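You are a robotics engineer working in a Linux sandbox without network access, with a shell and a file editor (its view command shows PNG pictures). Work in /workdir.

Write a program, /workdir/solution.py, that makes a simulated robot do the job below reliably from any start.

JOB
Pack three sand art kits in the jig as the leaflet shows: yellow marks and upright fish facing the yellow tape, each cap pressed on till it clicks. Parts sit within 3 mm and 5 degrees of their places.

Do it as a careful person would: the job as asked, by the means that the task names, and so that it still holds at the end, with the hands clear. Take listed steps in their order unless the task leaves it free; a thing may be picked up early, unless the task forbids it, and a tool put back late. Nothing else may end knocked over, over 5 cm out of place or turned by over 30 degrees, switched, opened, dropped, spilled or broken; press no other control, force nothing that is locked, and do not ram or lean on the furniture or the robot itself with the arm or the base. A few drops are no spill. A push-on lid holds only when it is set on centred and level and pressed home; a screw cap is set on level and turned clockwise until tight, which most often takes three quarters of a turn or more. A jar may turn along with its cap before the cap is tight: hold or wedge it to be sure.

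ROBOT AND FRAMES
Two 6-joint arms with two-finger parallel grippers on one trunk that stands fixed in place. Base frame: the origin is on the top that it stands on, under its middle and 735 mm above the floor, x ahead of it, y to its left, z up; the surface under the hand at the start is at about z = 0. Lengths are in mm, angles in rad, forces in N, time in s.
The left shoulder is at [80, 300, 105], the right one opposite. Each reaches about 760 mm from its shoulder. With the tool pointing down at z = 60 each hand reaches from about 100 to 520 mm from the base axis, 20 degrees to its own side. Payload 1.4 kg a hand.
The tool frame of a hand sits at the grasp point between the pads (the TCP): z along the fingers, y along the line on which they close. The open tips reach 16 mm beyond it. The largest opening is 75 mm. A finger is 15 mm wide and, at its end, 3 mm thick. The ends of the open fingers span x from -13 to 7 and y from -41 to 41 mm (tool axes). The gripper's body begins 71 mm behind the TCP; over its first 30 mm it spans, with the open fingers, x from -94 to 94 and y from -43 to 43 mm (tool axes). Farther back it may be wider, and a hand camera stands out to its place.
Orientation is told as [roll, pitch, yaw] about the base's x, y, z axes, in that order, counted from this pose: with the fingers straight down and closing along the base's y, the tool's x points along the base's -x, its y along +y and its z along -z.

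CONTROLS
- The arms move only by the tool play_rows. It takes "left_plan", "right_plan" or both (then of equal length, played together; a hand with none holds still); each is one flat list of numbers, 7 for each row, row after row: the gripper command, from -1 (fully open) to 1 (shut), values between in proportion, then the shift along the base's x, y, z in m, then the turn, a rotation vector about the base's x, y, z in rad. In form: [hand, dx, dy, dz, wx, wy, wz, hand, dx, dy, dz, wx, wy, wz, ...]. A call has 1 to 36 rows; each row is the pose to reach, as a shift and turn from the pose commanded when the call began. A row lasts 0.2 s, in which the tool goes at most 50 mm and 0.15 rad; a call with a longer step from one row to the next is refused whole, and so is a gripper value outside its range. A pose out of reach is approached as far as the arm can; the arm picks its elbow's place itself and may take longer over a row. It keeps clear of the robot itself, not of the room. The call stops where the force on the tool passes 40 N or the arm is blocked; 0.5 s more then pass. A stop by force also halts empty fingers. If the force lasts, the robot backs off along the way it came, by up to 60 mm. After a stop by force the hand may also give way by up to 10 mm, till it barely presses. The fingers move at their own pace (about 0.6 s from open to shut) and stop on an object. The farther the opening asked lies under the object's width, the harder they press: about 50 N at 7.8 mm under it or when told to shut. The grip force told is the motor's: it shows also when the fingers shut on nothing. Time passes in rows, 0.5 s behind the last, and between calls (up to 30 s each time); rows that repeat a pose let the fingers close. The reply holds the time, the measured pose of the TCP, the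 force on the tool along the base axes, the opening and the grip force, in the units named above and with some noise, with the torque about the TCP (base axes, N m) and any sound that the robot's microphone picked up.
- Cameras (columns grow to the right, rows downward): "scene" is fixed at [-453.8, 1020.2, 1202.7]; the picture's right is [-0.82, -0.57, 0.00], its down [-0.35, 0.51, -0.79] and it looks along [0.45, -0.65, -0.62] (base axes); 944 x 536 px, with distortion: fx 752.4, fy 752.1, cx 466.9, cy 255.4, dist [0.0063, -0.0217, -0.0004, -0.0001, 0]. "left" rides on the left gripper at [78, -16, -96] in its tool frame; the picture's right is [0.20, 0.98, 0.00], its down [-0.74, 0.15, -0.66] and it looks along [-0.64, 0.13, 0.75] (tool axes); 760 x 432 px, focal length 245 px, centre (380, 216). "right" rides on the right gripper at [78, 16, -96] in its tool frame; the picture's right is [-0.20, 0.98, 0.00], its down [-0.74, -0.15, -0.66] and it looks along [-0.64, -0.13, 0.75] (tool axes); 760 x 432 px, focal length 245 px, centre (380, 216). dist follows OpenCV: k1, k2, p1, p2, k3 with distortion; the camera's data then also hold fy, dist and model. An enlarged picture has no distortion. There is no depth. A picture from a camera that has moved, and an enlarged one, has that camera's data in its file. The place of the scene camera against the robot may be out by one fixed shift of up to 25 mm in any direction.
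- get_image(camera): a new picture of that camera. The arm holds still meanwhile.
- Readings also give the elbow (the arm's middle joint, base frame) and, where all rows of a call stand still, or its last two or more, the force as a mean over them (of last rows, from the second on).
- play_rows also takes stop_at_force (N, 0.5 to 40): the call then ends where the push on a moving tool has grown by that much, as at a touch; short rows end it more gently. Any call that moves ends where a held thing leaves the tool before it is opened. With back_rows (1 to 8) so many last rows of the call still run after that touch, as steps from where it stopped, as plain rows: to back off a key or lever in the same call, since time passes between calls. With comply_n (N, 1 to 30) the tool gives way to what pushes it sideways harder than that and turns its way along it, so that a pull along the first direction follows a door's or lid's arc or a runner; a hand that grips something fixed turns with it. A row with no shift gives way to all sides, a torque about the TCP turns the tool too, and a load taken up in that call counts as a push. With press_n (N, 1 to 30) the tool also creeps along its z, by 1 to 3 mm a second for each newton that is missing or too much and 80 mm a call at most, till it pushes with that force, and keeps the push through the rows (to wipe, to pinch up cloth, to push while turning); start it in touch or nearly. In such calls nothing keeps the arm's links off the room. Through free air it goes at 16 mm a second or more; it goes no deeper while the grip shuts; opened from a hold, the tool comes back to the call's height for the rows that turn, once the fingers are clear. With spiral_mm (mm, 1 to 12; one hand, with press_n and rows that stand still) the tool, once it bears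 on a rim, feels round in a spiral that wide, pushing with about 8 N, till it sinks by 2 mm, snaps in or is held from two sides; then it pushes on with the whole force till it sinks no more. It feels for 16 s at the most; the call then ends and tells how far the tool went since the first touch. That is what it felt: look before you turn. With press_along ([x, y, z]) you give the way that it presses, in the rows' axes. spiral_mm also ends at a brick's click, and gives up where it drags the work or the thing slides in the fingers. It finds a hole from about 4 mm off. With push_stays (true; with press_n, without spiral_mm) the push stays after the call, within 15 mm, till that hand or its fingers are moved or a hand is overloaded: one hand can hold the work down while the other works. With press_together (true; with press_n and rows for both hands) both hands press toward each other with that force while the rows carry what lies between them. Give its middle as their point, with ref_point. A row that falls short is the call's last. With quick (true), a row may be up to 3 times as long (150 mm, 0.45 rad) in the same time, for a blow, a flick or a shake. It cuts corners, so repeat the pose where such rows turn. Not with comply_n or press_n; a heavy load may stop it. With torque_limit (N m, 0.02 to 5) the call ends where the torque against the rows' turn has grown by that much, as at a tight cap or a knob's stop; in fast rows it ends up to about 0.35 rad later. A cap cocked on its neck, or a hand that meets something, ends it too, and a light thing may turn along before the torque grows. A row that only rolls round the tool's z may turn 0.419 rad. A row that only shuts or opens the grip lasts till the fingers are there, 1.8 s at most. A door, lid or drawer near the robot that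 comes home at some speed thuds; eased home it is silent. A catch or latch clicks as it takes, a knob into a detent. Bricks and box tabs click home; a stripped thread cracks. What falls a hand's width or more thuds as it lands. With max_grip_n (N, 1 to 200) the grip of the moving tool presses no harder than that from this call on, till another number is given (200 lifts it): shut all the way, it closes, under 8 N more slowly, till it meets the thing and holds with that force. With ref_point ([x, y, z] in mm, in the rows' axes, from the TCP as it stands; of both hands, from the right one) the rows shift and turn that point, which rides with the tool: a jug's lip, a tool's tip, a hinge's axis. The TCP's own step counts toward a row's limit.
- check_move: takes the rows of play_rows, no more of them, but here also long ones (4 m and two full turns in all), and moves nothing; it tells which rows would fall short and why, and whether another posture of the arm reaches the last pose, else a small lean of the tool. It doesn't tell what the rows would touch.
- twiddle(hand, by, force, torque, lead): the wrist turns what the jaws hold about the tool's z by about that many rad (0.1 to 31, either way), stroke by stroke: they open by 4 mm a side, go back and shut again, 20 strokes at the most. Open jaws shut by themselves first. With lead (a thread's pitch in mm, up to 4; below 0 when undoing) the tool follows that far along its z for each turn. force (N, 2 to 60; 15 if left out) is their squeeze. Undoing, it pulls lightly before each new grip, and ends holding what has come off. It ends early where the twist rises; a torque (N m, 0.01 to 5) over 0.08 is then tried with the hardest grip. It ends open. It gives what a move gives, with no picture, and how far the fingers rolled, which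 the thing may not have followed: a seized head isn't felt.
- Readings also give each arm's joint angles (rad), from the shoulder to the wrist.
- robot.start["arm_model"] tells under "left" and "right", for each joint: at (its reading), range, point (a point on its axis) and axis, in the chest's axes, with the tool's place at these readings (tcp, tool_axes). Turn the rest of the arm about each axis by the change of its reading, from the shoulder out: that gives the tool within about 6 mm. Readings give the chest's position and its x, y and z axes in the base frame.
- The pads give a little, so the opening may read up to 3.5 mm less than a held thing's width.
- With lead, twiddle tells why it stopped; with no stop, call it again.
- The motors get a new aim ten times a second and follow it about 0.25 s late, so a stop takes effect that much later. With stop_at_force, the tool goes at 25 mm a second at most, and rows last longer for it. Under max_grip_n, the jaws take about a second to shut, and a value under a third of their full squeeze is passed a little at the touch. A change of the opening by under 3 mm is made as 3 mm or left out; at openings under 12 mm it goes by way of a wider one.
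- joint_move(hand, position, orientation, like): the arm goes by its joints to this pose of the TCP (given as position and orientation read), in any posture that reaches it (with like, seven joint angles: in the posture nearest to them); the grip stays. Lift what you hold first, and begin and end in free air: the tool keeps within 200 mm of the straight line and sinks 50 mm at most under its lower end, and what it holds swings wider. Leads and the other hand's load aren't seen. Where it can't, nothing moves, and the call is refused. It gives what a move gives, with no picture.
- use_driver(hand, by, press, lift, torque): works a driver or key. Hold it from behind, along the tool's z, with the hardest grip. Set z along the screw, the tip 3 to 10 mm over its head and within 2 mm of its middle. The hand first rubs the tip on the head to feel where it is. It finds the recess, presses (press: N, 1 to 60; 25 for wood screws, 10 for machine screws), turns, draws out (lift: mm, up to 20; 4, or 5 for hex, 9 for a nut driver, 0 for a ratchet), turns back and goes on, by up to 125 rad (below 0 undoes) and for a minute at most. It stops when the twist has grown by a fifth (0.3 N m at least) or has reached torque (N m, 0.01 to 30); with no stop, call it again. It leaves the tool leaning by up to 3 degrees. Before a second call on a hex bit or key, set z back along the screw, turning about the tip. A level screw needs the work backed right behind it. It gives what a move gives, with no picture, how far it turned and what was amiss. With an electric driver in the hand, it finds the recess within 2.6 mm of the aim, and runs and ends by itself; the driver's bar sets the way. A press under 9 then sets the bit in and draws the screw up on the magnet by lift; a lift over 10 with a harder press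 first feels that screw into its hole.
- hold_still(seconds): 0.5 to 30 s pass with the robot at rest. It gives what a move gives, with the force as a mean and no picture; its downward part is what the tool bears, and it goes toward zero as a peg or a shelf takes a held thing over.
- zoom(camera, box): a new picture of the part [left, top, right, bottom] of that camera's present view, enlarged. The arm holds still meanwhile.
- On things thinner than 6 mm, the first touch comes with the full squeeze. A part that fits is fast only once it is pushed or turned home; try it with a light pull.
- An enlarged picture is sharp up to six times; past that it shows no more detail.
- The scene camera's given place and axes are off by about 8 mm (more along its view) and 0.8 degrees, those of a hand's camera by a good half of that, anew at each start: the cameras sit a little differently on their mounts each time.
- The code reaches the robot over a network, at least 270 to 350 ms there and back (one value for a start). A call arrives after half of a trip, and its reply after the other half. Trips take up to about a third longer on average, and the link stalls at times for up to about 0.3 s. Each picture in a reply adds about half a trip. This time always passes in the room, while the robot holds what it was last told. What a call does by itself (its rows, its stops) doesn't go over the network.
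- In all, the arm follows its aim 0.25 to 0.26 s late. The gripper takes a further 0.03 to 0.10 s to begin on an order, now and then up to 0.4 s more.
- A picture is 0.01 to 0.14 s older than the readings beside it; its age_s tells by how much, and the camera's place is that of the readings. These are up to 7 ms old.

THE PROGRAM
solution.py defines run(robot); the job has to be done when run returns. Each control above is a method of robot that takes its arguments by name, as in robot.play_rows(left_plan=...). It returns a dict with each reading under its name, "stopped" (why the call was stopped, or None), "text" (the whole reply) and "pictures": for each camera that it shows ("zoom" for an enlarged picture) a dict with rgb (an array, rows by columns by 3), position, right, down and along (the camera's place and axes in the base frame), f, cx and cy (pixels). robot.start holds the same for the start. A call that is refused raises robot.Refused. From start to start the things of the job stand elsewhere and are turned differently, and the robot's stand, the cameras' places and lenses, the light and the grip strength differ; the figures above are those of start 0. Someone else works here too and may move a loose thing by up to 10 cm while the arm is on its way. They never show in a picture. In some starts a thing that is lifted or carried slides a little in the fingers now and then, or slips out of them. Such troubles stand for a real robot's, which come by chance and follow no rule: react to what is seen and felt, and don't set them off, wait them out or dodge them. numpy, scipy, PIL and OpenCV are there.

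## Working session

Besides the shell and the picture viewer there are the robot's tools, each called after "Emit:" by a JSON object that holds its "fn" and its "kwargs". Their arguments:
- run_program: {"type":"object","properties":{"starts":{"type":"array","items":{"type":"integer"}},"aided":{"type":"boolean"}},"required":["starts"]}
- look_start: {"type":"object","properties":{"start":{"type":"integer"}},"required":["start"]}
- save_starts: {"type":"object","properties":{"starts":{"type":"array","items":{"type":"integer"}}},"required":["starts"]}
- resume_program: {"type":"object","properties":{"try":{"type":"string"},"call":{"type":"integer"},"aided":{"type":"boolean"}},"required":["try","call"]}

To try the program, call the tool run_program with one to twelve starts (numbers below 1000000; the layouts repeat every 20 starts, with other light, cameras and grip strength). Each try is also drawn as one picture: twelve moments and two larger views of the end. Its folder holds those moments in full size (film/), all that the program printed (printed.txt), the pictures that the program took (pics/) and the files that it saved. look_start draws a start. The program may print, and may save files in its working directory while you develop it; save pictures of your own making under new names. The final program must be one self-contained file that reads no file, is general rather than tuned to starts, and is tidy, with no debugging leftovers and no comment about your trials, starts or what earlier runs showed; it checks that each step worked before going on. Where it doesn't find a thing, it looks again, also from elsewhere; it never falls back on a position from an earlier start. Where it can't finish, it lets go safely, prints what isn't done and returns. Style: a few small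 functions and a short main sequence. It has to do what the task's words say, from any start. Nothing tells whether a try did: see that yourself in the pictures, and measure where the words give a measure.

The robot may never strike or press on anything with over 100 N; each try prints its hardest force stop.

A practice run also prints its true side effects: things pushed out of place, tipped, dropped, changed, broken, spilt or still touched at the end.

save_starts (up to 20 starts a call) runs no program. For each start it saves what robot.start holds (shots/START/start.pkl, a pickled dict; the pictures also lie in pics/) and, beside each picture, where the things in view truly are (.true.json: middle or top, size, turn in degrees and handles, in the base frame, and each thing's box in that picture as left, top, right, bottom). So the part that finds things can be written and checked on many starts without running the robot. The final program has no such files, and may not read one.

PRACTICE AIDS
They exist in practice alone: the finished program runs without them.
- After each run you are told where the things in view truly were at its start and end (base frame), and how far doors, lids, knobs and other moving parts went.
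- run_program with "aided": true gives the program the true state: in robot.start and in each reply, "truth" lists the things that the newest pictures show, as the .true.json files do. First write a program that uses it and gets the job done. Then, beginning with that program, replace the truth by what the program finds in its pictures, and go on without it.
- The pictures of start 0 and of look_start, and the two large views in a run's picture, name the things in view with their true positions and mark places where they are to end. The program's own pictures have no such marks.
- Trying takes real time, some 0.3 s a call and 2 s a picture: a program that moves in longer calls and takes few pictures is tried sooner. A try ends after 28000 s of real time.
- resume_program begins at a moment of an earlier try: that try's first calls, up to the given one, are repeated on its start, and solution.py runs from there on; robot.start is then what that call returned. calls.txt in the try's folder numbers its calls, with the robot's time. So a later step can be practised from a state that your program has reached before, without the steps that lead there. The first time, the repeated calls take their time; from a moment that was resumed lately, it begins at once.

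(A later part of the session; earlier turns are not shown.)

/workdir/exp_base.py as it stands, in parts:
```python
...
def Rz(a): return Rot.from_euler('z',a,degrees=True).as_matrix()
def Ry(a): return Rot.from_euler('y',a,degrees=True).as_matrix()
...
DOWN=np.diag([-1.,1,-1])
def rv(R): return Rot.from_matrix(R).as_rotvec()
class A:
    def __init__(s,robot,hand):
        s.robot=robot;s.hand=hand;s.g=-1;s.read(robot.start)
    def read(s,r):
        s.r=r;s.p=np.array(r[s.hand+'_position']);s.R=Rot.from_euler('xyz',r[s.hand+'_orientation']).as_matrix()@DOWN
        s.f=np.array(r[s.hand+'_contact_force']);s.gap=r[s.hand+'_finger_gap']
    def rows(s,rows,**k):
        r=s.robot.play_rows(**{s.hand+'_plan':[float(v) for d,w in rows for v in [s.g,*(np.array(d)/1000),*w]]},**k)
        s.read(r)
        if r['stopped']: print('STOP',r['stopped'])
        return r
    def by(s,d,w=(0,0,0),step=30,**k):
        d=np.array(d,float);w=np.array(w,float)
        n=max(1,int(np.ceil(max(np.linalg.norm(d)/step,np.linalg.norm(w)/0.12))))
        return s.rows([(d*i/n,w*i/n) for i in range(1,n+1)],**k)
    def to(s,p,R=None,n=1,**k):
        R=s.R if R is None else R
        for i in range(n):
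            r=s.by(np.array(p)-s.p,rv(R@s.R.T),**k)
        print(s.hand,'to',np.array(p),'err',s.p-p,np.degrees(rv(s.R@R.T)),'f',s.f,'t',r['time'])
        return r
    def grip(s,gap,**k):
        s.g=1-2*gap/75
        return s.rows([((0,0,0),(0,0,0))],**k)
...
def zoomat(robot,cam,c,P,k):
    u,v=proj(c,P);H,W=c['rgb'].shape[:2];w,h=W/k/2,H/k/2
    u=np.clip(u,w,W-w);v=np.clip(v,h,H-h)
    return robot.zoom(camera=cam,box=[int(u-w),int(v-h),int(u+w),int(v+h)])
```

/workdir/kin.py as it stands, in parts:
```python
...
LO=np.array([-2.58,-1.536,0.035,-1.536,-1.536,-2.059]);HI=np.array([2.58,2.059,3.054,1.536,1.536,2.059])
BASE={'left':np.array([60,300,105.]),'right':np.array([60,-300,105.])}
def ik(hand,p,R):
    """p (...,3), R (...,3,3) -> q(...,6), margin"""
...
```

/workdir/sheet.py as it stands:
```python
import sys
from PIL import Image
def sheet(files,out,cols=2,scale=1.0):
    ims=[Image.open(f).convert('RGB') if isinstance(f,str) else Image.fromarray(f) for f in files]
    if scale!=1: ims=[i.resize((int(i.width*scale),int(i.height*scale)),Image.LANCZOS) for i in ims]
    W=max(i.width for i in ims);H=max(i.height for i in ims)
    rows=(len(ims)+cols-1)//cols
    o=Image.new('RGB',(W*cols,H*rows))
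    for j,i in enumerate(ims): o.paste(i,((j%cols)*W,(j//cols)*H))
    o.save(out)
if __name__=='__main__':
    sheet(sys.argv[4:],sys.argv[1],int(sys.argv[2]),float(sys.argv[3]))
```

```bash
cd /workdir; d=$(ls -d runs/* | tail -1); cat $d/printed.txt | grep -v -E "^(chest|left_elbow|right_elbow)"; ls $d/pics | grep png | tr '\n' ' '
```

```text
left to [300 300 165] err [ 2.9 -1.  -1.1] [0.   0.23 0.  ] f [ 2.6 -0.5  0.7] t 1.5
time: 1.5
left_position: [302.9, 299.0, 163.9]
left_orientation: [0.0, 0.004, 0.0]
left_contact_force: [2.6, -0.5, 0.7]
left_wrist_torque: [-0.01, -0.03, 0.0]
left_finger_gap: 75.0
left_finger_force: 0.1
left_joint angles: [0.003, 0.068, 0.0, 1.6, 1.475, 1.571, 0.003]
right_position: [159.6, -539.6, 122.9]
right_orientation: [0.002, 0.01, 0.0]
right_contact_force: [0.3, -0.1, 0.3]
right_wrist_torque: [0.01, 0.0, -0.03]
right_finger_gap: 75.0
right_finger_force: 0.1
right_joint angles: [-1.026, 0.033, 0.0, 1.803, 1.312, 1.58, -1.026]
left joints allow a turn about the tool's z of: [2.094, -2.094]
left to [260 150 170] err [-2.3 -1.4 -0.1] [ 0.29 -0.04 -0.28] f [-1.   1.  -0.5] t 4.7
taken 0.6135556697845459
small steps
0 1 [ 0.2 -0.9  0.2] [ 0.7 -0.6  0.2] [ 1.1 -0.7 -0.6] [ 3.2 -1.3 -1.3] [ 3.6 -1.3 -1.2] [ 3.6 -1.4 -1.2] [ 4.9 -1.2 -1.2] [ 6.2 -0.9 -1.1]
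0 -1 [-0.8 -0.8 -0.1] [-0.4 -0.4  0. ] [-0.6 -0.7  0.1] [-1.2 -1.5  0.2] [-2.2 -0.9 -0.2] [-2.2 -0.9 -0.2] [-3.5 -1.1 -0.7] [-4.6 -0.8 -0.2]
1 1 [-0.9  0.6 -0.6] [-0.8  1.2 -0.9] [-0.7  2.1 -0.5] [-0.8  3.1 -0.6] [-1.7  3.8  0.1] [-2.3  5.8 -1.1] [-1.9  6.9 -0.7] [-1.8  7.4 -0.8]
1 -1 [ 0.1 -0.1  0.6] [-0.3 -1.3  0.4] [-0.7 -1.7  0.4] [-0.4 -2.5  1.2] [-0.6 -3.   1.2] [-0.8 -4.   1.4] [-0.7 -5.5  1.1] [-1.  -6.2  0.4]
2 1 [0.4 0.3 0.6] [ 0.7 -0.4  1.6] [ 0.7 -0.7  2.9] [1.2 0.2 3.1] [ 1.6 -0.6  4.9] [ 1.6 -0.4  5.9] [ 2.2 -0.9  6.4] [ 3.3 -1.3  7.9]
2 -1 [ 0.2 -0.2 -0.1] [-1.   0.  -1.1] [-0.9  0.1 -1.2] [-0.9  0.1 -1.2] [-0.6  0.7 -1.7] [-1.9  1.1 -3.4] [-2.4  0.9 -4.7] [-2.3  1.  -5.3]
left to [250 -80 150] err [ 2.3 -2.2  1.6] [-0.18 -0.15 -0.31] f [ 0.7 -2.4  1.3] t 61.1
left to [250  30 150] err [-2.2 -1.5 -1.4] [ 0.49  0.5  -0.9 ] f [ 1.5 -2.7  1.4] t 63.8
left to [250 270 165] err [ 6.1 -2.4  1.6] [ 0.4  -1.09  0.29] f [ 1.  -0.3  0.1] t 66.5
left to [290 260 100] err [-1.   2.6  2.3] [-0.17 -0.    0.17] f [ 0.2 -0.4  1.6] t 67.9
right to [ 170 -530  165] err [-1.  -0.2 -1.1] [0.   0.52 0.  ] f [-0.8  1.2 -1.2] t 70.2
right to [ 200 -450  165] err [ 1.6 -2.   1.1] [-0.23 -0.29  0.11] f [ 0.  -1.7  1.8] t 71.7
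right to [ 230 -330  170] err [0.3 1.5 0.5] [ 0.4  -0.29  0.  ] f [ 0.3 -1.  -0.6] t 75.6
right to [ 230 -220  170] err [-2.1  0.7 -0.2] [ 0.08  0.08 -0.71] f [ 0.7 -0.5 -0.5] t 78.1
right to [ 302 -120  100] err [ 0.7  0.4 -0.8] [ 0.   -0.11  0.18] f [1.5 0.5 0.8] t 82.6
right to [ 302 -120   35] err [-0.1 -0.8  1.8] [ 0.4  -0.51  0.3 ] f [-0.5  0.2  0.5] t 84.9
time: 86.7
left_position: [288.5, 262.7, 102.0]
left_orientation: [-0.003, 0.002, 0.003]
left_contact_force: [0.8, -0.7, -0.3]
left_mean force: [-0.14, -0.25, 0.53]
left_wrist_torque: [0.02, 0.01, 0.01]
left_finger_gap: 75.0
left_finger_force: 0.0
left_joint angles: [0.133, 0.017, 0.0, 1.901, 1.225, 1.567, 0.136]
right_position: [297.3, -121.3, 35.7]
right_orientation: [0.011, 0.002, 1.567]
right_contact_force: [-2.2, 0.9, 1.0]
right_mean force: [-1.72, 0.12, 0.68]
right_wrist_torque: [-0.02, -0.33, -0.1]
right_finger_gap: 30.4
right_finger_force: 52.8
right_joint angles: [0.749, 0.267, 0.0, 1.881, 1.002, 1.564, -0.819]
right joints allow a turn about the tool's z of: [2.967, -1.222]
time: 88.7
left_position: [288.5, 262.8, 102.0]
left_orientation: [-0.003, 0.002, 0.003]
left_contact_force: [-0.8, -0.9, 0.0]
left_wrist_torque: [0.0, -0.01, 0.03]
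left_finger_gap: 75.0
left_finger_force: 0.1
left_joint angles: [0.133, 0.017, 0.0, 1.901, 1.225, 1.567, 0.136]
right_position: [304.1, -117.6, 46.0]
right_orientation: [-0.002, -0.009, 1.581]
right_contact_force: [-1.5, -1.8, -11.3]
right_wrist_torque: [-0.09, -0.34, 0.02]
right_finger_gap: 29.8
right_finger_force: 53.2
right_joint angles: [0.747, 0.265, 0.0, 1.838, 1.031, 1.566, -0.834]
right joints allow a turn about the tool's z of: [2.967, -1.222]
time: 90.5
left_position: [288.6, 262.9, 102.1]
left_orientation: [-0.003, 0.002, 0.003]
left_contact_force: [-0.4, -0.4, 0.6]
left_mean force: [-0.16, -0.21, 0.36]
left_wrist_torque: [0.02, 0.0, 0.0]
left_finger_gap: 75.0
left_finger_force: 0.1
left_joint angles: [0.133, 0.017, 0.0, 1.901, 1.225, 1.567, 0.136]
right_position: [304.1, -117.4, 46.0]
right_orientation: [-0.002, -0.009, 1.581]
right_contact_force: [-0.5, -0.9, -12.1]
right_mean force: [-1.14, -0.86, -12.21]
right_wrist_torque: [-0.09, -0.38, 0.02]
right_finger_gap: 29.8
right_finger_force: 52.8
right_joint angles: [0.747, 0.267, 0.0, 1.838, 1.031, 1.566, -0.834]
{'name': 'packing jig', 'centre': [282.0, -115.0, 29.0], 'size': [335.0, 80.0, 40.0], 'yaw': -89.0, 'tilt': 2, 'foot_top_z': [6.0, 52.0]}
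time: 93.1
left_position: [288.6, 262.9, 102.1]
left_orientation: [-0.003, 0.002, 0.003]
left_contact_force: [-0.5, 0.3, 0.4]
left_wrist_torque: [0.01, -0.03, 0.01]
left_finger_gap: 75.0
left_finger_force: 0.0
left_joint angles: [0.133, 0.017, 0.0, 1.901, 1.225, 1.567, 0.136]
right_position: [287.2, -117.0, 44.9]
right_orientation: [-0.012, 0.002, 0.883]
right_contact_force: [-0.3, -0.5, -12.3]
right_wrist_torque: [-0.2, -0.23, 0.01]
right_finger_gap: 29.8
right_finger_force: 53.0
right_joint angles: [0.71, 0.283, 0.0, 1.824, 1.035, 1.583, -0.173]
right joints allow a turn about the tool's z of: [2.269, -1.92]
time: 95.2
left_position: [288.6, 262.9, 102.0]
left_orientation: [-0.003, 0.002, 0.003]
left_contact_force: [-0.3, 0.4, 0.2]
left_wrist_torque: [0.02, 0.01, 0.01]
left_finger_gap: 75.0
left_finger_force: 0.1
left_joint angles: [0.133, 0.017, 0.0, 1.901, 1.225, 1.567, 0.136]
right_position: [286.6, -117.9, 35.9]
right_orientation: [-0.009, -0.005, 0.883]
right_contact_force: [4.6, 4.2, 2.7]
right_wrist_torque: [-0.31, 0.49, -0.1]
right_finger_gap: 29.8
right_finger_force: 53.1
right_joint angles: [0.707, 0.283, 0.0, 1.859, 0.993, 1.578, -0.175]
right joints allow a turn about the tool's z of: [2.269, -1.92]
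000_left.png 000_right.png 000_scene.png 004_left.png 006_zoom.png 007_zoom.png 008_zoom.png 009_zoom.png 070_left.png 071_zoom.png 076_left.png 077_zoom.png 081_right.png 082_zoom.png 083_zoom.png 084_zoom.png 093_right.png 098_zoom.png 
```

```bash
cd /workdir; d=runs/004_start10/pics; python3 sheet.py v/a.png 2 1 $d/004_left.png $d/006_zoom.png $d/007_zoom.png $d/008_zoom.png $d/070_left.png $d/071_zoom.png; python3 sheet.py v/b.png 2 1 $d/009_zoom.png $d/098_zoom.png;  python3 sheet.py v/c.png 2 1 $d/076_left.png $d/077_zoom.png $d/081_right.png $d/082_zoom.png $d/083_zoom.png $d/084_zoom.png
```

```text
(no output)
```

View /workdir/v/a.png

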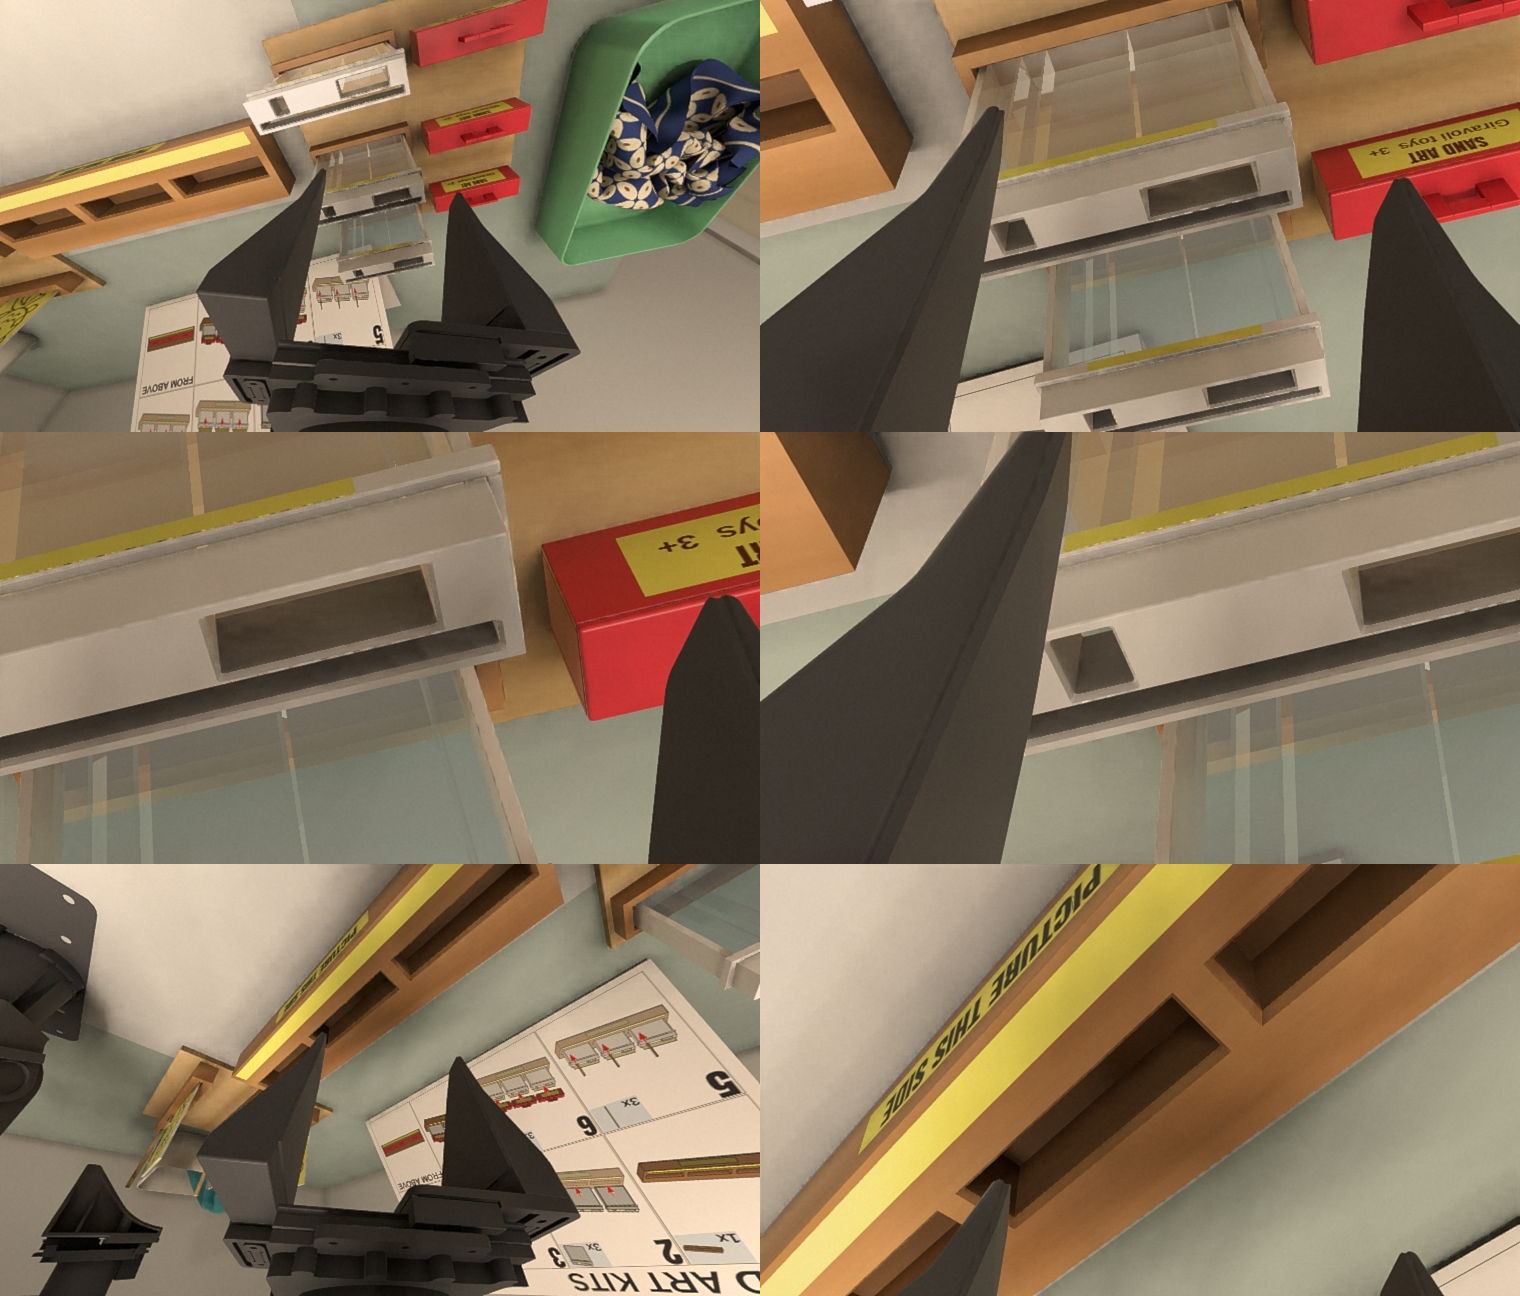

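View /workdir/v/b.png

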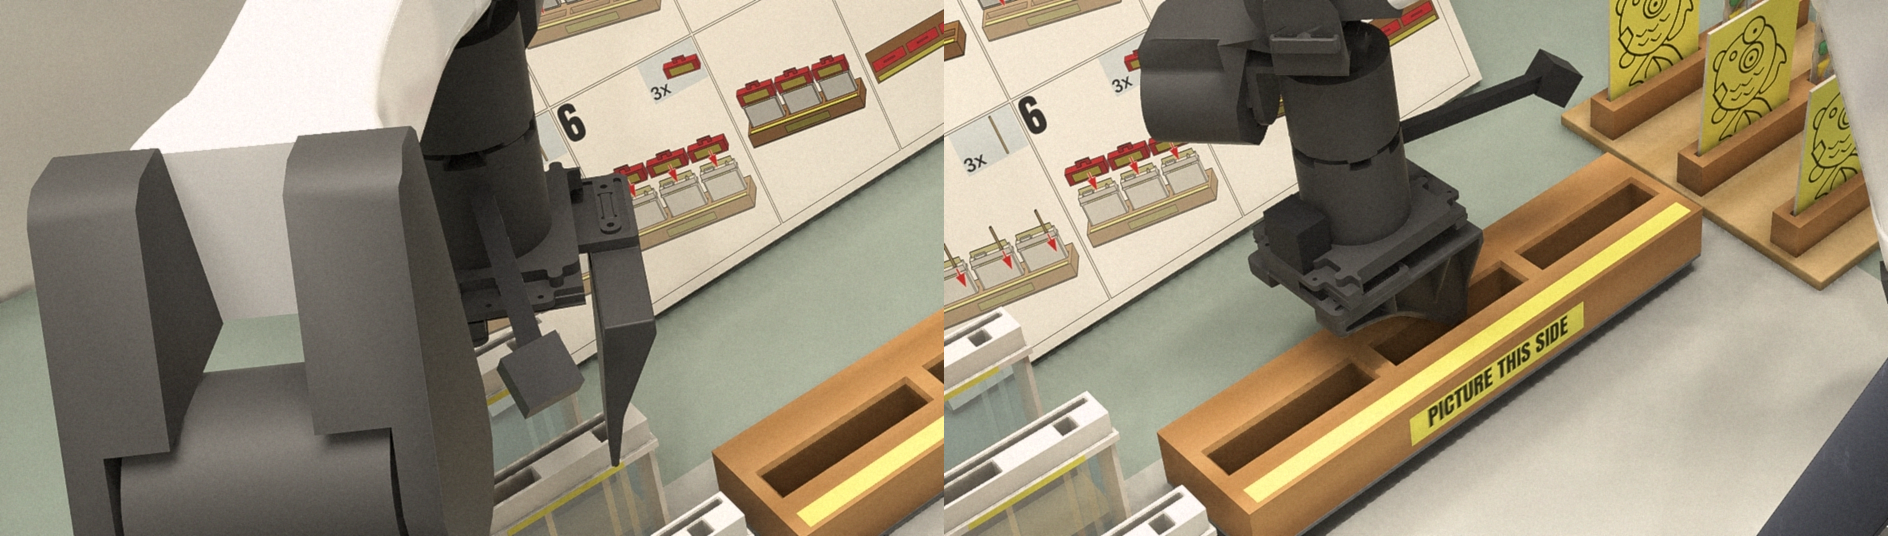

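View /workdir/v/c.png

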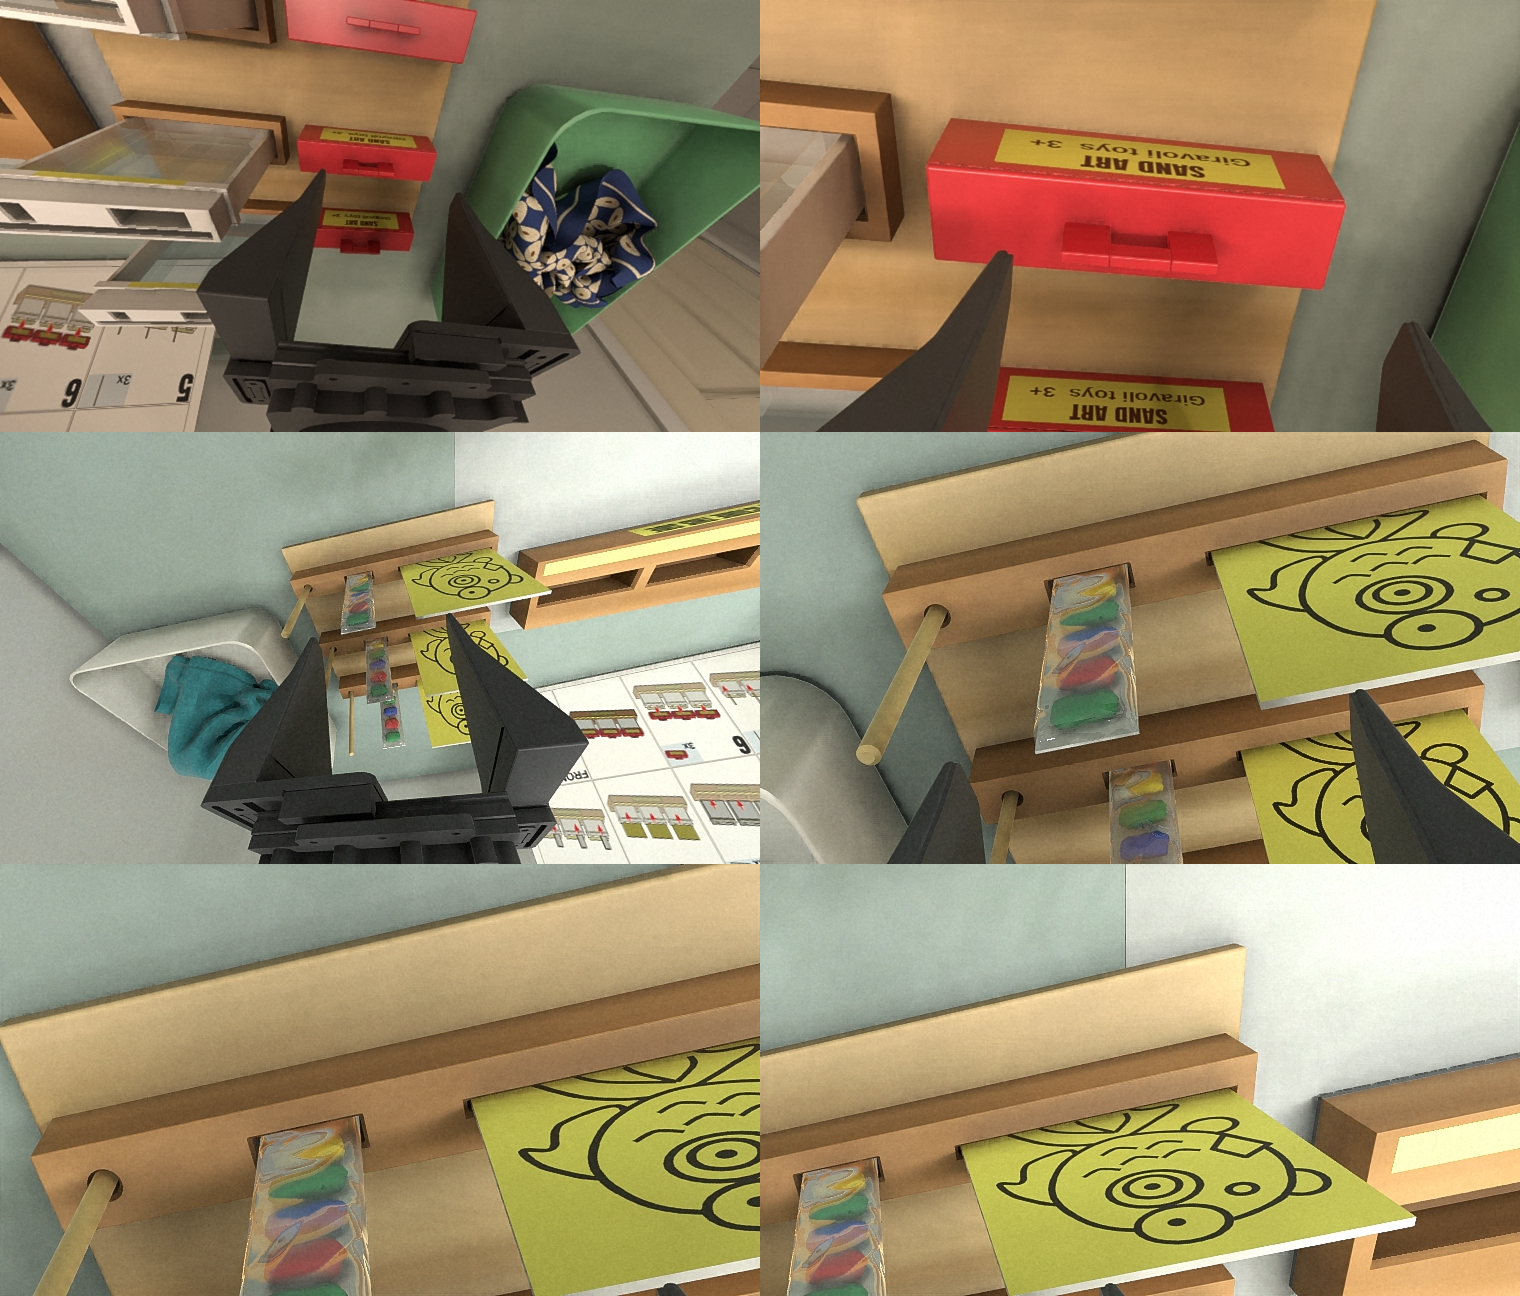

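```bash
cd /workdir; cat exp_base.py > solution.py; cat >> solution.py <<'EOF'
def G(yaw,az,th): return Rz(yaw+az)@Ry(-th)@DOWN
def shots(robot,h,pts):
    r=robot.get_image(camera=h);c=r['pictures'][h];print('shot',h,r['time'],[(t['name'][:10],t['centre'],t['yaw'],t['tilt']) for t in r['truth'] if t['centre'][2]>75])
    for P,k in pts: zoomat(robot,h,c,P,k)
def run(robot):
    L=A(robot,'left');R=A(robot,'right');sc=robot.start['pictures']['scene']
    L.to([300,300,165],DOWN)
    # straight down over the cases
    L.to([290,190,185],G(-90,0,-35),n=2)
    shots(robot,'left',[([295,137,119],2),([215,137,119],2.2),([295,137,119],4),([295,255,43],3)])
    L.to([270,190,175],G(-90,0,10),n=2)
    R.to([170,-530,170],DOWN)
    R.to([250,-400,175],Rz(-30)@DOWN)
    R.to([280,-400,190],G(-90,0,-30),n=2)
    shots(robot,'right',[([295,-440,30],2),([295,-458,30],4),([215,-470,30],3)])
    R.to([260,-300,175],Rz(0)@DOWN)
    R.to([260,-160,175],G(-90,180,-10))
    R.to([260,-130,190],G(-90,180,-35),n=2)
    shots(robot,'right',[([275,-120,40],1.6),([275,-120,40],4),([275,-226,40],3)])
    R.to([260,-200,175],G(-90,180,0))
    R.to([260,-300,175],Rz(0)@DOWN)
    # board
    R.grip(36)
    R.to([214,-370,170],G(-90,0,15),n=2)
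    shots(robot,'right',[])
    R.to([214,-370,80],n=2)
    shots(robot,'right',[])
    r=R.grip(0);print(r['right_finger_gap'],r['right_finger_force'])
    shots(robot,'right',[([214,-340,30],3)])
    R.by([0,0,50]);R.to([214,-250,170]);
    R.to([190,-200,185],G(-90,60,15));R.to([250,-120,190],G(-90,180,15),n=2)
    shots(robot,'right',[(R.p+[0,-37,-68],3)])
    zoomat(robot,'scene',sc,R.p,4)
    R.to([200,-200,185],G(-90,90,15)); R.to([150,-150,90],G(-90,90,15)); R.grip(36);R.by([0,0,80])
    # strip by its faces
    R.to([215,-440,170],G(-90,0,15),n=2)
    R.to([215,-458,170],n=2)
    shots(robot,'right',[])
    R.to([215,-458,80],n=2)
    shots(robot,'right',[([215,-458,40],3)])
    r=R.grip(0);print(r['right_finger_gap'],r['right_finger_force'])
    R.by([0,0,50]);R.to([214,-250,170]);R.to([250,-120,190],G(-90,120,15),n=2)
    shots(robot,'right',[(R.p+[0,0,-50],3)])
    zoomat(robot,'scene',sc,R.p,6)
    R.to([250,-120,190],G(-90,180,15),n=1)
    zoomat(robot,'scene',sc,R.p,6)
    R.to([150,-200,90],G(-90,90,15)); R.grip(50);R.by([0,0,80])
    # strip by its edges
    R.to([295,-458,170],G(-90,90,10),n=2)
    R.to([295,-458,100],n=2)
    r=R.grip(0);print(r['right_finger_gap'],r['right_finger_force'])
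    R.by([0,0,80]);R.to([230,-458,190]);R.to([250,-120,190],G(-90,120,15),n=2)
    shots(robot,'right',[(R.p+[0,0,-50],3)])
    R.to([190,-240,110],G(-90,90,15)); R.grip(50);R.by([0,0,70])
    # stick
    R.to([213,-509,170],G(-90,45,15),n=2)
    R.to([213,-509,80],n=2)
    r=R.grip(0);print(r['right_finger_gap'],r['right_finger_force'])
    R.by([0,0,60]);R.to([214,-250,170]);R.to([250,-120,190],G(-90,120,15),n=2)
    shots(robot,'right',[(R.p+[0,0,-50],3)])
    R.to([230,-300,170],DOWN)
    # case
    L.grip(55)
    L.to([215,137,170],G(-90,0,0),n=2)
    shots(robot,'left',[])
    L.to([215,137,95],n=2)
    r=L.grip(0);print(r['left_finger_gap'],r['left_finger_force'])
    L.by([0,0,50]);L.to([240,0,150],n=2)
    shots(robot,'left',[(L.p+[0,45,-80],3)])
    zoomat(robot,'scene',sc,L.p+[0,0,-30],5)
    L.to([190,20,86]);L.grip(55);L.by([0,0,80])
    # cap
    L.to([215,255,165],G(-90,0,0),n=2)
    L.to([215,255,38],n=2)
    r=L.grip(0);print(r['left_finger_gap'],r['left_finger_force'])
    L.by([0,0,130]);L.to([215,160,175]);L.to([295,137,170],n=2)
    shots(robot,'left',[(L.p+[0,45,-30],2.5)])
    L.to([250,50,200],G(-90,0,30));L.to([260,-60,230],G(-90,0,80),n=2)
    R.to([250,-220,170],G(-90,180,10),n=2)
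    shots(robot,'right',[(L.p,3),(L.p,6)])
    zoomat(robot,'scene',sc,L.p+[0,60,0],3)
EOF
```

```text
(no output)
```

Emit:
{"fn": "run_program", "kwargs": {"starts": [10], "aided": true}}

```text
start 10: the program crashed; ended at 5 s after 4 calls; force stops 0; side effects: none; picture: runs/005_start10/film.png
truly, at the start (base frame, mm): packing jig middle [275.0, -120.0, 20.0], turned -90.0 degrees; clear kit case middle [215.0, 137.0, 65.0], turned -90.0 degrees; fish picture board middle [214.0, -375.0, 71.0], turned -90.0 degrees; carded sand strip middle [215.0, -458.0, 67.0], turned -90.0 degrees; long peeling stick middle [212.0, -509.0, 68.0], turned -88.0 degrees; clear kit case middle [295.0, 137.0, 65.0], turned -90.0 degrees; fish picture board middle [294.0, -375.0, 71.0], turned -90.0 degrees; carded sand strip middle [295.0, -458.0, 67.0], turned -90.0 degrees; long peeling stick middle [294.0, -512.0, 68.0], turned -90.0 degrees; clear kit case middle [375.0, 137.0, 65.0], turned -90.0 degrees; fish picture board middle [377.0, -375.0, 71.0], turned -90.0 degrees; carded sand strip middle [375.0, -458.0, 67.0], turned -90.0 degrees; long peeling stick middle [376.0, -508.0, 68.0], turned -90.0 degrees; red header cap middle [215.0, 255.0, 33.0], turned -90.0 degrees; red header cap middle [295.0, 255.0, 33.0], turned -90.0 degrees; red header cap middle [375.0, 255.0, 33.0], turned -90.0 degrees
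truly, at the end (base frame, mm): packing jig middle [275.0, -120.0, 20.0], turned -90.0 degrees; clear kit case middle [215.0, 137.0, 65.0], turned -90.0 degrees; fish picture board middle [214.0, -375.0, 71.0], turned -90.0 degrees; carded sand strip middle [215.0, -458.0, 67.0], turned -90.0 degrees; long peeling stick middle [212.0, -509.0, 68.0], turned -88.0 degrees; clear kit case middle [295.0, 137.0, 65.0], turned -90.0 degrees; fish picture board middle [294.0, -375.0, 71.0], turned -90.0 degrees; carded sand strip middle [295.0, -458.0, 67.0], turned -90.0 degrees; long peeling stick middle [294.0, -512.0, 68.0], turned -90.0 degrees; clear kit case middle [375.0, 137.0, 65.0], turned -90.0 degrees; fish picture board middle [377.0, -375.0, 71.0], turned -90.0 degrees; carded sand strip middle [375.0, -458.0, 67.0], turned -90.0 degrees; long peeling stick middle [376.0, -508.0, 68.0], turned -90.0 degrees; red header cap middle [215.0, 255.0, 33.0], turned -90.0 degrees; red header cap middle [295.0, 255.0, 33.0], turned -90.0 degrees; red header cap middle [375.0, 255.0, 33.0], turned -90.0 degrees
left to [300 300 165] err [ 3.1 -1.7 -1. ] [ 0.    0.11 -0.23] f [ 0.4  0.1 -1.2] t 1.5
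left to [290 190 185] err [ 11.   93.2 -21.1] [-24.29 -24.22  73.45] f [-0.8  0.4 -0.2] t 4.0
Traceback (most recent call last):
  File "solution.py", line 50, in run
    shots(robot,'left',[([295,137,119],2),([215,137,119],2.2),([295,137,119],4),([295,255,43],3)])
    ~~~~~^^^^^^^^^^^^^^^^^^^^^^^^^^^^^^^^^^^^^^^^^^^^^^^^^^^^^^^^^^^^^^^^^^^^^^^^^^^^^^^^^^^^^^^^^
  File "solution.py", line 43, in shots
    r=robot.get_image(camera=h);c=r['pictures'][h];print('shot',h,r['time'],[(t['name'][:10],t['centre'],t['yaw'],t['tilt']) for t in r['truth'] if t['centre'][2]>75])
                                                                  ~^^^^^^^^
KeyError: 'time'
```

```bash
cd /workdir; d=$(ls -d runs/* | tail -1); cat $d/printed.txt | grep -v -E "^(left|right) to"; ls $d/pics | grep png | tr '\n' ' '
```

```text
Traceback (most recent call last):
  File "solution.py", line 50, in run
    shots(robot,'left',[([295,137,119],2),([215,137,119],2.2),([295,137,119],4),([295,255,43],3)])
    ~~~~~^^^^^^^^^^^^^^^^^^^^^^^^^^^^^^^^^^^^^^^^^^^^^^^^^^^^^^^^^^^^^^^^^^^^^^^^^^^^^^^^^^^^^^^^^
  File "solution.py", line 43, in shots
    r=robot.get_image(camera=h);c=r['pictures'][h];print('shot',h,r['time'],[(t['name'][:10],t['centre'],t['yaw'],t['tilt']) for t in r['truth'] if t['centre'][2]>75])
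                                                                  ~^^^^^^^^
KeyError: 'time'
000_left.png 000_right.png 000_scene.png 004_left.png 
```

```bash
cd /workdir; cat >> kin.py <<'EOF'
def fk(hand,q):
    a,q2,q3,q4,q5,q6=q
    er=np.array([np.cos(a),np.sin(a),0]);et=np.array([-np.sin(a),np.cos(a),0]);ez=np.array([0,0,1.])
    e=1.811-q2-q3;pitch=np.pi-q2-q3-q4
    d=er*np.sin(pitch)-ez*np.cos(pitch)
    W=BASE[hand]+er*(20+264*np.sin(q2)+252.25*np.cos(e))+ez*(264*np.cos(q2)+252.25*np.sin(e))+74*d
    z=d*np.cos(q5)+et*np.sin(q5);x0=-(er*np.cos(pitch)+ez*np.sin(pitch));y0=np.cross(z,x0)
    x=x0*np.cos(q6)+y0*np.sin(q6)
    return W+44*x+166.4*z,np.stack([x,np.cross(z,x),z],1)
EOF
python3 - <<'EOF'
k=open('kin.py').read()
k=k[:k.index('def Rz')]+k[k.index('def fk'):]
b=open('exp_base.py').read()
b=b.replace('class A:',k+'\nclass A:')
b=b.replace("    def grip(s","""    def j(s,p,R=None,n=1):
        R=s.R if R is None else R
        q0,_=ik(s.hand,s.p,s.R);q1,m=ik(s.hand,np.array(p,float),R)
        if m<0: print('INFEASIBLE',p,q1)
        q1=np.clip(q1,LO+.01,HI-.01)
        N=int(np.ceil(np.abs(q1-q0).sum()/0.1))+1
        N=min(N,36)
        rows=[]
        for i in range(1,N+1):
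            P,Q=fk(s.hand,q0+(q1-q0)*i/N);rows.append((P-s.p,rv(Q@s.R.T)))
        r=s.rows(rows)
        for i in range(n-1): r=s.by(np.array(p)-s.p,rv(R@s.R.T))
        e=np.linalg.norm(s.p-p)
        print(s.hand,'to' if e<10 else 'FAR',np.array(p),'err',s.p-p,np.degrees(rv(s.R@R.T)),'f',s.f,'t',r['time'])
        if e>10: print(r['text'][-400:])
    def grip(s""")
open('exp_base.py','w').write(b)
s=open('solution.py').read()
s=s[s.index('def G('):].replace('.to(','.j(').replace("r['time'],","")
s=s.replace("L.j([290,190,185],G(-90,0,-35),n=2)","L.j([280,260,170],G(-90,0,0));L.j([280,210,175],G(-90,0,-30),n=2)")
s=s.replace("R.j([280,-400,190],G(-90,0,-30),n=2)","R.j([280,-400,175],G(-90,0,0));R.j([280,-380,180],G(-90,0,-30),n=2)")
open('solution.py','w').write(b+s)
open('exp2.py','w').write(s)
EOF
cat > dry.py <<'EOF'
import solution as S, numpy as np, re
src=open('solution.py').read()
last={}
for h,args in re.findall(r'([LR])\.j\((\[.*?\](?:,(?:G\(.*?\)|DOWN|Rz\(.*?\)@DOWN))?)',src):
    v=eval('('+args+',)',vars(S)); R=v[1] if len(v)>1 else last[h]; last[h]=R
    q,m=S.ik('left' if h=='L' else 'right',np.array(v[0],float),R)
    if m<0.03: print(h,args,q,m)
EOF
python3 dry.py
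```

```text
L [280,210,175],G(-90,0,-30) [-0.77  0.23  1.57  1.73  0.37  0.73] -0.19008512050163917
R [250,-400,175],Rz(-30)@DOWN [-0.49 -0.03  1.66  1.52  0.    0.03] 0.01975782021400674
R [280,-400,175],G(-90,0,0) [-0.58 -0.02  1.64  1.52  0.    0.99] 0.02021845921715748
R [280,-380,180],G(-90,0,-30) [-0.74  0.2   1.58  1.73  0.38  0.76] -0.19563418524406329
R [260,-300,175],Rz(0)@DOWN [ 0.   -0.09  1.71  1.52  0.    0.  ] 0.01609279138419817
R [260,-160,175],G(-90,180,-10) [ 0.82  0.12  1.54  1.61 -0.12 -0.75] -0.07154106166961327
R [260,-130,190],G(-90,180,-35) [ 0.99  0.51  1.19  1.98 -0.32 -0.5 ] -0.4396000460731382
R [260,-200,175],G(-90,180,0) [ 0.62 -0.08  1.7   1.52  0.   -0.95] 0.016925378748849695
R [260,-300,175],Rz(0)@DOWN [ 0.   -0.09  1.71  1.52  0.    0.  ] 0.01609279138419817
R [214,-250,170] [ 0.32 -0.37  1.92  1.67 -0.25  1.9 ] -0.13761093438215877
R [190,-200,185],G(-90,60,15) [ 0.66 -0.4   1.88  1.56 -0.24  1.17] -0.025801405653258502
R [214,-250,170] [ 0.32 -0.37  1.92  1.67 -0.25  1.9 ] -0.13761093438215877
R [230,-300,170],DOWN [ 0.   -0.21  1.83  1.52  0.    0.  ] 0.01819533822588726
L [240,0,150] [-1.09  0.48  1.13  1.53  0.    0.48] 0.0024183642334825173
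L [215,255,165],G(-90,0,0) [-0.52 -0.34  1.95  1.54  0.    1.05] -0.0004650296033621437
L [215,160,175] [-0.87 -0.1   1.72  1.52  0.    0.7 ] 0.014783387413519034
L [295,137,170] [-0.72  0.17  1.46  1.51  0.    0.85] 0.024982551529169505
```

```bash
cd /workdir; python3 - <<'EOF'
import solution as S, numpy as np
for h,P in [('left',[295,137,119]),('right',[295,-440,60]),('right',[275,-120,40]),('left',[215,255,40])]:
    best=[]
    for az in range(0,360,10):
        for th in (-40,-35,-30,-25,-20):
            R=S.G(0,az,th)
            for z in (160,180,200):
                cam=R@[78,0,-96]; p=np.array([P[0]-cam[0],P[1]-cam[1],z])+R[:,0]*[1,1,0]*-20
                q,m=S.ik(h,p,R)
                if m>0.05: best.append((th,-z,round(float(m),2),az,p.round().tolist()))
    print(h,P,sorted(best)[:3])
EOF
```

```text
left [295, 137, 119] [(-40, -200, 0.08, 80, [297.0, 150.0, 200.0]), (-40, -200, 0.09, 210, [283.0, 130.0, 200.0]), (-40, -200, 0.18, 190, [282.0, 135.0, 200.0])]
right [295, -440, 60] [(-40, -200, 0.08, 110, [290.0, -427.0, 200.0]), (-40, -200, 0.11, 210, [283.0, -447.0, 200.0]), (-40, -200, 0.12, 190, [282.0, -442.0, 200.0])]
right [275, -120, 40] [(-40, -200, 0.07, 180, [262.0, -120.0, 200.0]), (-40, -200, 0.08, 260, [273.0, -133.0, 200.0]), (-40, -200, 0.14, 160, [262.0, -115.0, 200.0])]
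left [215, 255, 40] []
```

```bash
cd /workdir; python3 - <<'EOF'
s=open('exp2.py').read()
s=s.replace("L.j([280,260,170],G(-90,0,0));L.j([280,210,175],G(-90,0,-30),n=2)","L.j([300,260,200],G(-90,180,20));L.j([282,135,200],G(0,180,-40),n=2)")
s=s.replace("L.j([270,190,175],G(-90,0,10),n=2)","L.j([300,260,200],G(-90,180,20));L.j([300,260,190],G(0,0,20));L.j([270,190,175],G(-90,0,10),n=2)")
s=s.replace("R.j([280,-400,175],G(-90,0,0));R.j([280,-380,180],G(-90,0,-30),n=2)","R.j([290,-400,200],G(0,0,20));R.j([282,-442,200],G(0,190,-40),n=2)")
s=s.replace("""    R.j([260,-300,175],Rz(0)@DOWN)
    R.j([260,-160,175],G(-90,180,-10))
    R.j([260,-130,190],G(-90,180,-35),n=2)""","""    R.j([300,-300,210],G(0,0,20))
    R.j([262,-115,200],G(0,160,-40),n=2)""")
s=s.replace("""    R.j([260,-200,175],G(-90,180,0))
    R.j([260,-300,175],Rz(0)@DOWN)""","""    R.j([300,-300,210],G(0,0,20))""")
s=s.replace("R.j([214,-250,170])","R.j([260,-280,200],G(0,0,20))").replace("R.j([190,-200,185],G(-90,60,15));","")
s=s.replace("L.j([215,255,165],G(-90,0,0),n=2)","L.j([230,200,170],G(-90,0,10));L.j([215,255,150],G(-90,0,0),n=2)").replace("L.by([0,0,130]);L.j([215,160,175])","L.by([0,0,110]);L.j([250,220,170])")
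open('solution.py','w').write(open('exp_base.py').read()+s)
EOF
python3 dry.py
```

```text
L [300,260,200],G(-90,180,20) [-0.23 -0.03  1.53  1.72  0.34 -1.81] -0.18374584105549907
L [282,135,200],G(0,180,-40) [-1.11 -0.44  2.15  1.07  0.61  2.14] -0.083574573530933
L [300,260,200],G(-90,180,20) [-0.23 -0.03  1.53  1.72  0.34 -1.81] -0.18374584105549907
R [250,-400,175],Rz(-30)@DOWN [-0.49 -0.03  1.66  1.52  0.    0.03] 0.01975782021400674
R [230,-300,170],DOWN [ 0.   -0.21  1.83  1.52  0.    0.  ] 0.01819533822588726
L [240,0,150] [-1.09  0.48  1.13  1.53  0.    0.48] 0.0024183642334825173
L [250,220,170] [-0.58 -0.16  1.79  1.51  0.    0.99] 0.027408982749301813
L [295,137,170] [-0.72  0.17  1.46  1.51  0.    0.85] 0.024982551529169505
```

Emit:
{"fn": "run_program", "kwargs": {"starts": [10], "aided": true}}

```text
start 10: the program ran to its end; ended at 313 s after 136 calls; force stops 0; side effects: kit stick0 is still touched; kit cap0 is still touched; picture: runs/006_start10/film.png
truly, at the start (base frame, mm): packing jig middle [275.0, -120.0, 20.0], turned -90.0 degrees; clear kit case middle [215.0, 137.0, 65.0], turned -90.0 degrees; fish picture board middle [214.0, -375.0, 71.0], turned -90.0 degrees; carded sand strip middle [215.0, -458.0, 67.0], turned -90.0 degrees; long peeling stick middle [212.0, -509.0, 68.0], turned -88.0 degrees; clear kit case middle [295.0, 137.0, 65.0], turned -90.0 degrees; fish picture board middle [294.0, -375.0, 71.0], turned -90.0 degrees; carded sand strip middle [295.0, -458.0, 67.0], turned -90.0 degrees; long peeling stick middle [294.0, -512.0, 68.0], turned -90.0 degrees; clear kit case middle [375.0, 137.0, 65.0], turned -90.0 degrees; fish picture board middle [377.0, -375.0, 71.0], turned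 -90.0 degrees; carded sand strip middle [375.0, -458.0, 67.0], turned -90.0 degrees; long peeling stick middle [376.0, -508.0, 68.0], turned -90.0 degrees; red header cap middle [215.0, 255.0, 33.0], turned -90.0 degrees; red header cap middle [295.0, 255.0, 33.0], turned -90.0 degrees; red header cap middle [375.0, 255.0, 33.0], turned -90.0 degrees
truly, at the end (base frame, mm): packing jig middle [275.0, -120.0, 20.0], turned -90.0 degrees; clear kit case middle [157.0, 51.0, 15.0], turned -113.0 degrees; fish picture board middle [170.0, -104.0, 1.0], turned 1.0 degrees; carded sand strip middle [167.0, -151.0, 5.0], turned 2.0 degrees; long peeling stick middle [249.0, -219.0, 160.0], turned 58.0 degrees; clear kit case middle [297.0, 136.0, 65.0], turned -92.0 degrees; fish picture board middle [300.0, -365.0, 71.0], turned -90.0 degrees; carded sand strip middle [154.0, -253.0, 3.0], turned -91.0 degrees; long peeling stick middle [301.0, -499.0, 68.0], turned -91.0 degrees; clear kit case middle [378.0, 132.0, 65.0], turned -92.0 degrees; fish picture board middle [377.0, -365.0, 71.0], turned -90.0 degrees; carded sand strip middle [380.0, -449.0, 67.0], turned -90.0 degrees; long peeling stick middle [380.0, -501.0, 68.0], turned -90.0 degrees; red header cap middle [278.0, -77.0, 214.0], turned -97.0 degrees; red header cap middle [302.0, 253.0, 33.0], turned -89.0 degrees; red header cap middle [380.0, 252.0, 33.0], turned -91.0 degrees
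eeli', [257.0, -125.0, 181.0], -1.0, 1)]
right to [ 230 -300  170] err [ 1.9 -0.4 -0.7] [-0.69 -0.23  0.11] f [0.1 0.4 1.8] t 242.2
left to [215 137 170] err [-1.3  0.7 -0.9] [ 0.57 -0.   -0.01] f [-0.9  1.8 -1.8] t 247.7
shot left [('long peeli', [237.0, -299.0, 162.0], -32.0, 14)]
left to [215 137  95] err [-0.2 -0.4 -1.1] [0.34 0.29 0.  ] f [-0.2  0.   0.9] t 251.6
21.1 52.5
INFEASIBLE [240, 0, 150] [-1.08  0.5   1.1   1.56 -0.01  0.48]
left FAR [240   0 150] err [ 10.6 -14.8   0.1] [-3.73 -2.46 -0.47] f [-1.   1.1 -2.3] t 259.7
04, 0.0]
right_contact_force: [0.3, 0.0, -0.6]
right_wrist_torque: [0.0, -0.01, -0.02]
right_finger_gap: 4.5
right_finger_force: 52.9
right_joint angles: [0.005, -0.202, 0.0, 1.829, 1.511, 1.583, 0.005]
right_elbow: [26.9, -300.1, 364.1]
left joints allow a turn about the tool's z of: [1.571, -0.349]
chest position: [0.0, -0.1, 104.8]
chest axes: [[1.0, 0.0, 0.0], [0.0, 1.0, 0.0], [0.0, 0.0, 1.0]]
shot left [('clear kit ', [263.0, -17.0, 120.0], -94.0, 3), ('long peeli', [237.0, -299.0, 162.0], -32.0, 14)]
left FAR [190  20  86] err [ 14.3 -10.7  39.2] [-4.7  -6.18 -1.14] f [-0.3 -3.1 19.8] t 265.4
0]
right_contact_force: [0.7, 0.2, 0.4]
right_wrist_torque: [-0.02, -0.01, 0.0]
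right_finger_gap: 4.5
right_finger_force: 53.5
right_joint angles: [0.005, -0.202, 0.0, 1.829, 1.511, 1.583, 0.005]
right_elbow: [26.9, -300.1, 364.1]
left joints allow a turn about the tool's z of: [1.745, -2.618]
chest position: [0.0, -0.1, 104.8]
chest axes: [[1.0, 0.0, 0.0002], [0.0, 1.0, 0.0], [-0.0002, 0.0, 1.0]]
left to [230 200 170] err [-1.7 -0.3  0.5] [0.43 0.51 0.13] f [ 0.2 -0.1  0.8] t 274.3
left to [215 255 150] err [-0.2 -0.1  0.2] [-0.17 -0.11 -0.13] f [-1.4  1.  -1.2] t 277.6
left to [215 255  38] err [-0.6 -1.1  0.5] [-0.23  0.4  -0.17] f [-0.3  0.2  0.2] t 281.7
29.4 52.8
left to [250 220 170] err [ 3.  -1.1  1.4] [-1.21 -0.68 -0.05] f [-0.4  0.5 -1.9] t 287.2
left to [295 137 170] err [ 0.3 -1.9 -1.1] [-0.23 -0.29  0.01] f [ 1.7 -1.5  0.2] t 291.3
shot left [('long peeli', [236.0, -300.0, 162.0], -32.0, 14), ('red header', [306.0, 134.0, 154.0], -95.0, 111)]
left to [250  50 200] err [-3.1  4.3 -0.4] [ 1.47  0.95 -0.43] f [ 0.1  1.1 -0.2] t 296.4
left to [260 -60 230] err [-0.5  0.   0.5] [-0.27  0.07 -0.01] f [ 0.6 -0.6 -0.4] t 304.9
right to [ 250 -220  170] err [-0.8 -0.2 -1.7] [ 0.08  0.51 -0.01] f [ 1.2  0.8 -0.1] t 310.8
shot right [('long peeli', [249.0, -219.0, 160.0], 58.0, 4), ('red header', [278.0, -77.0, 214.0], -97.0, 92)]
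```

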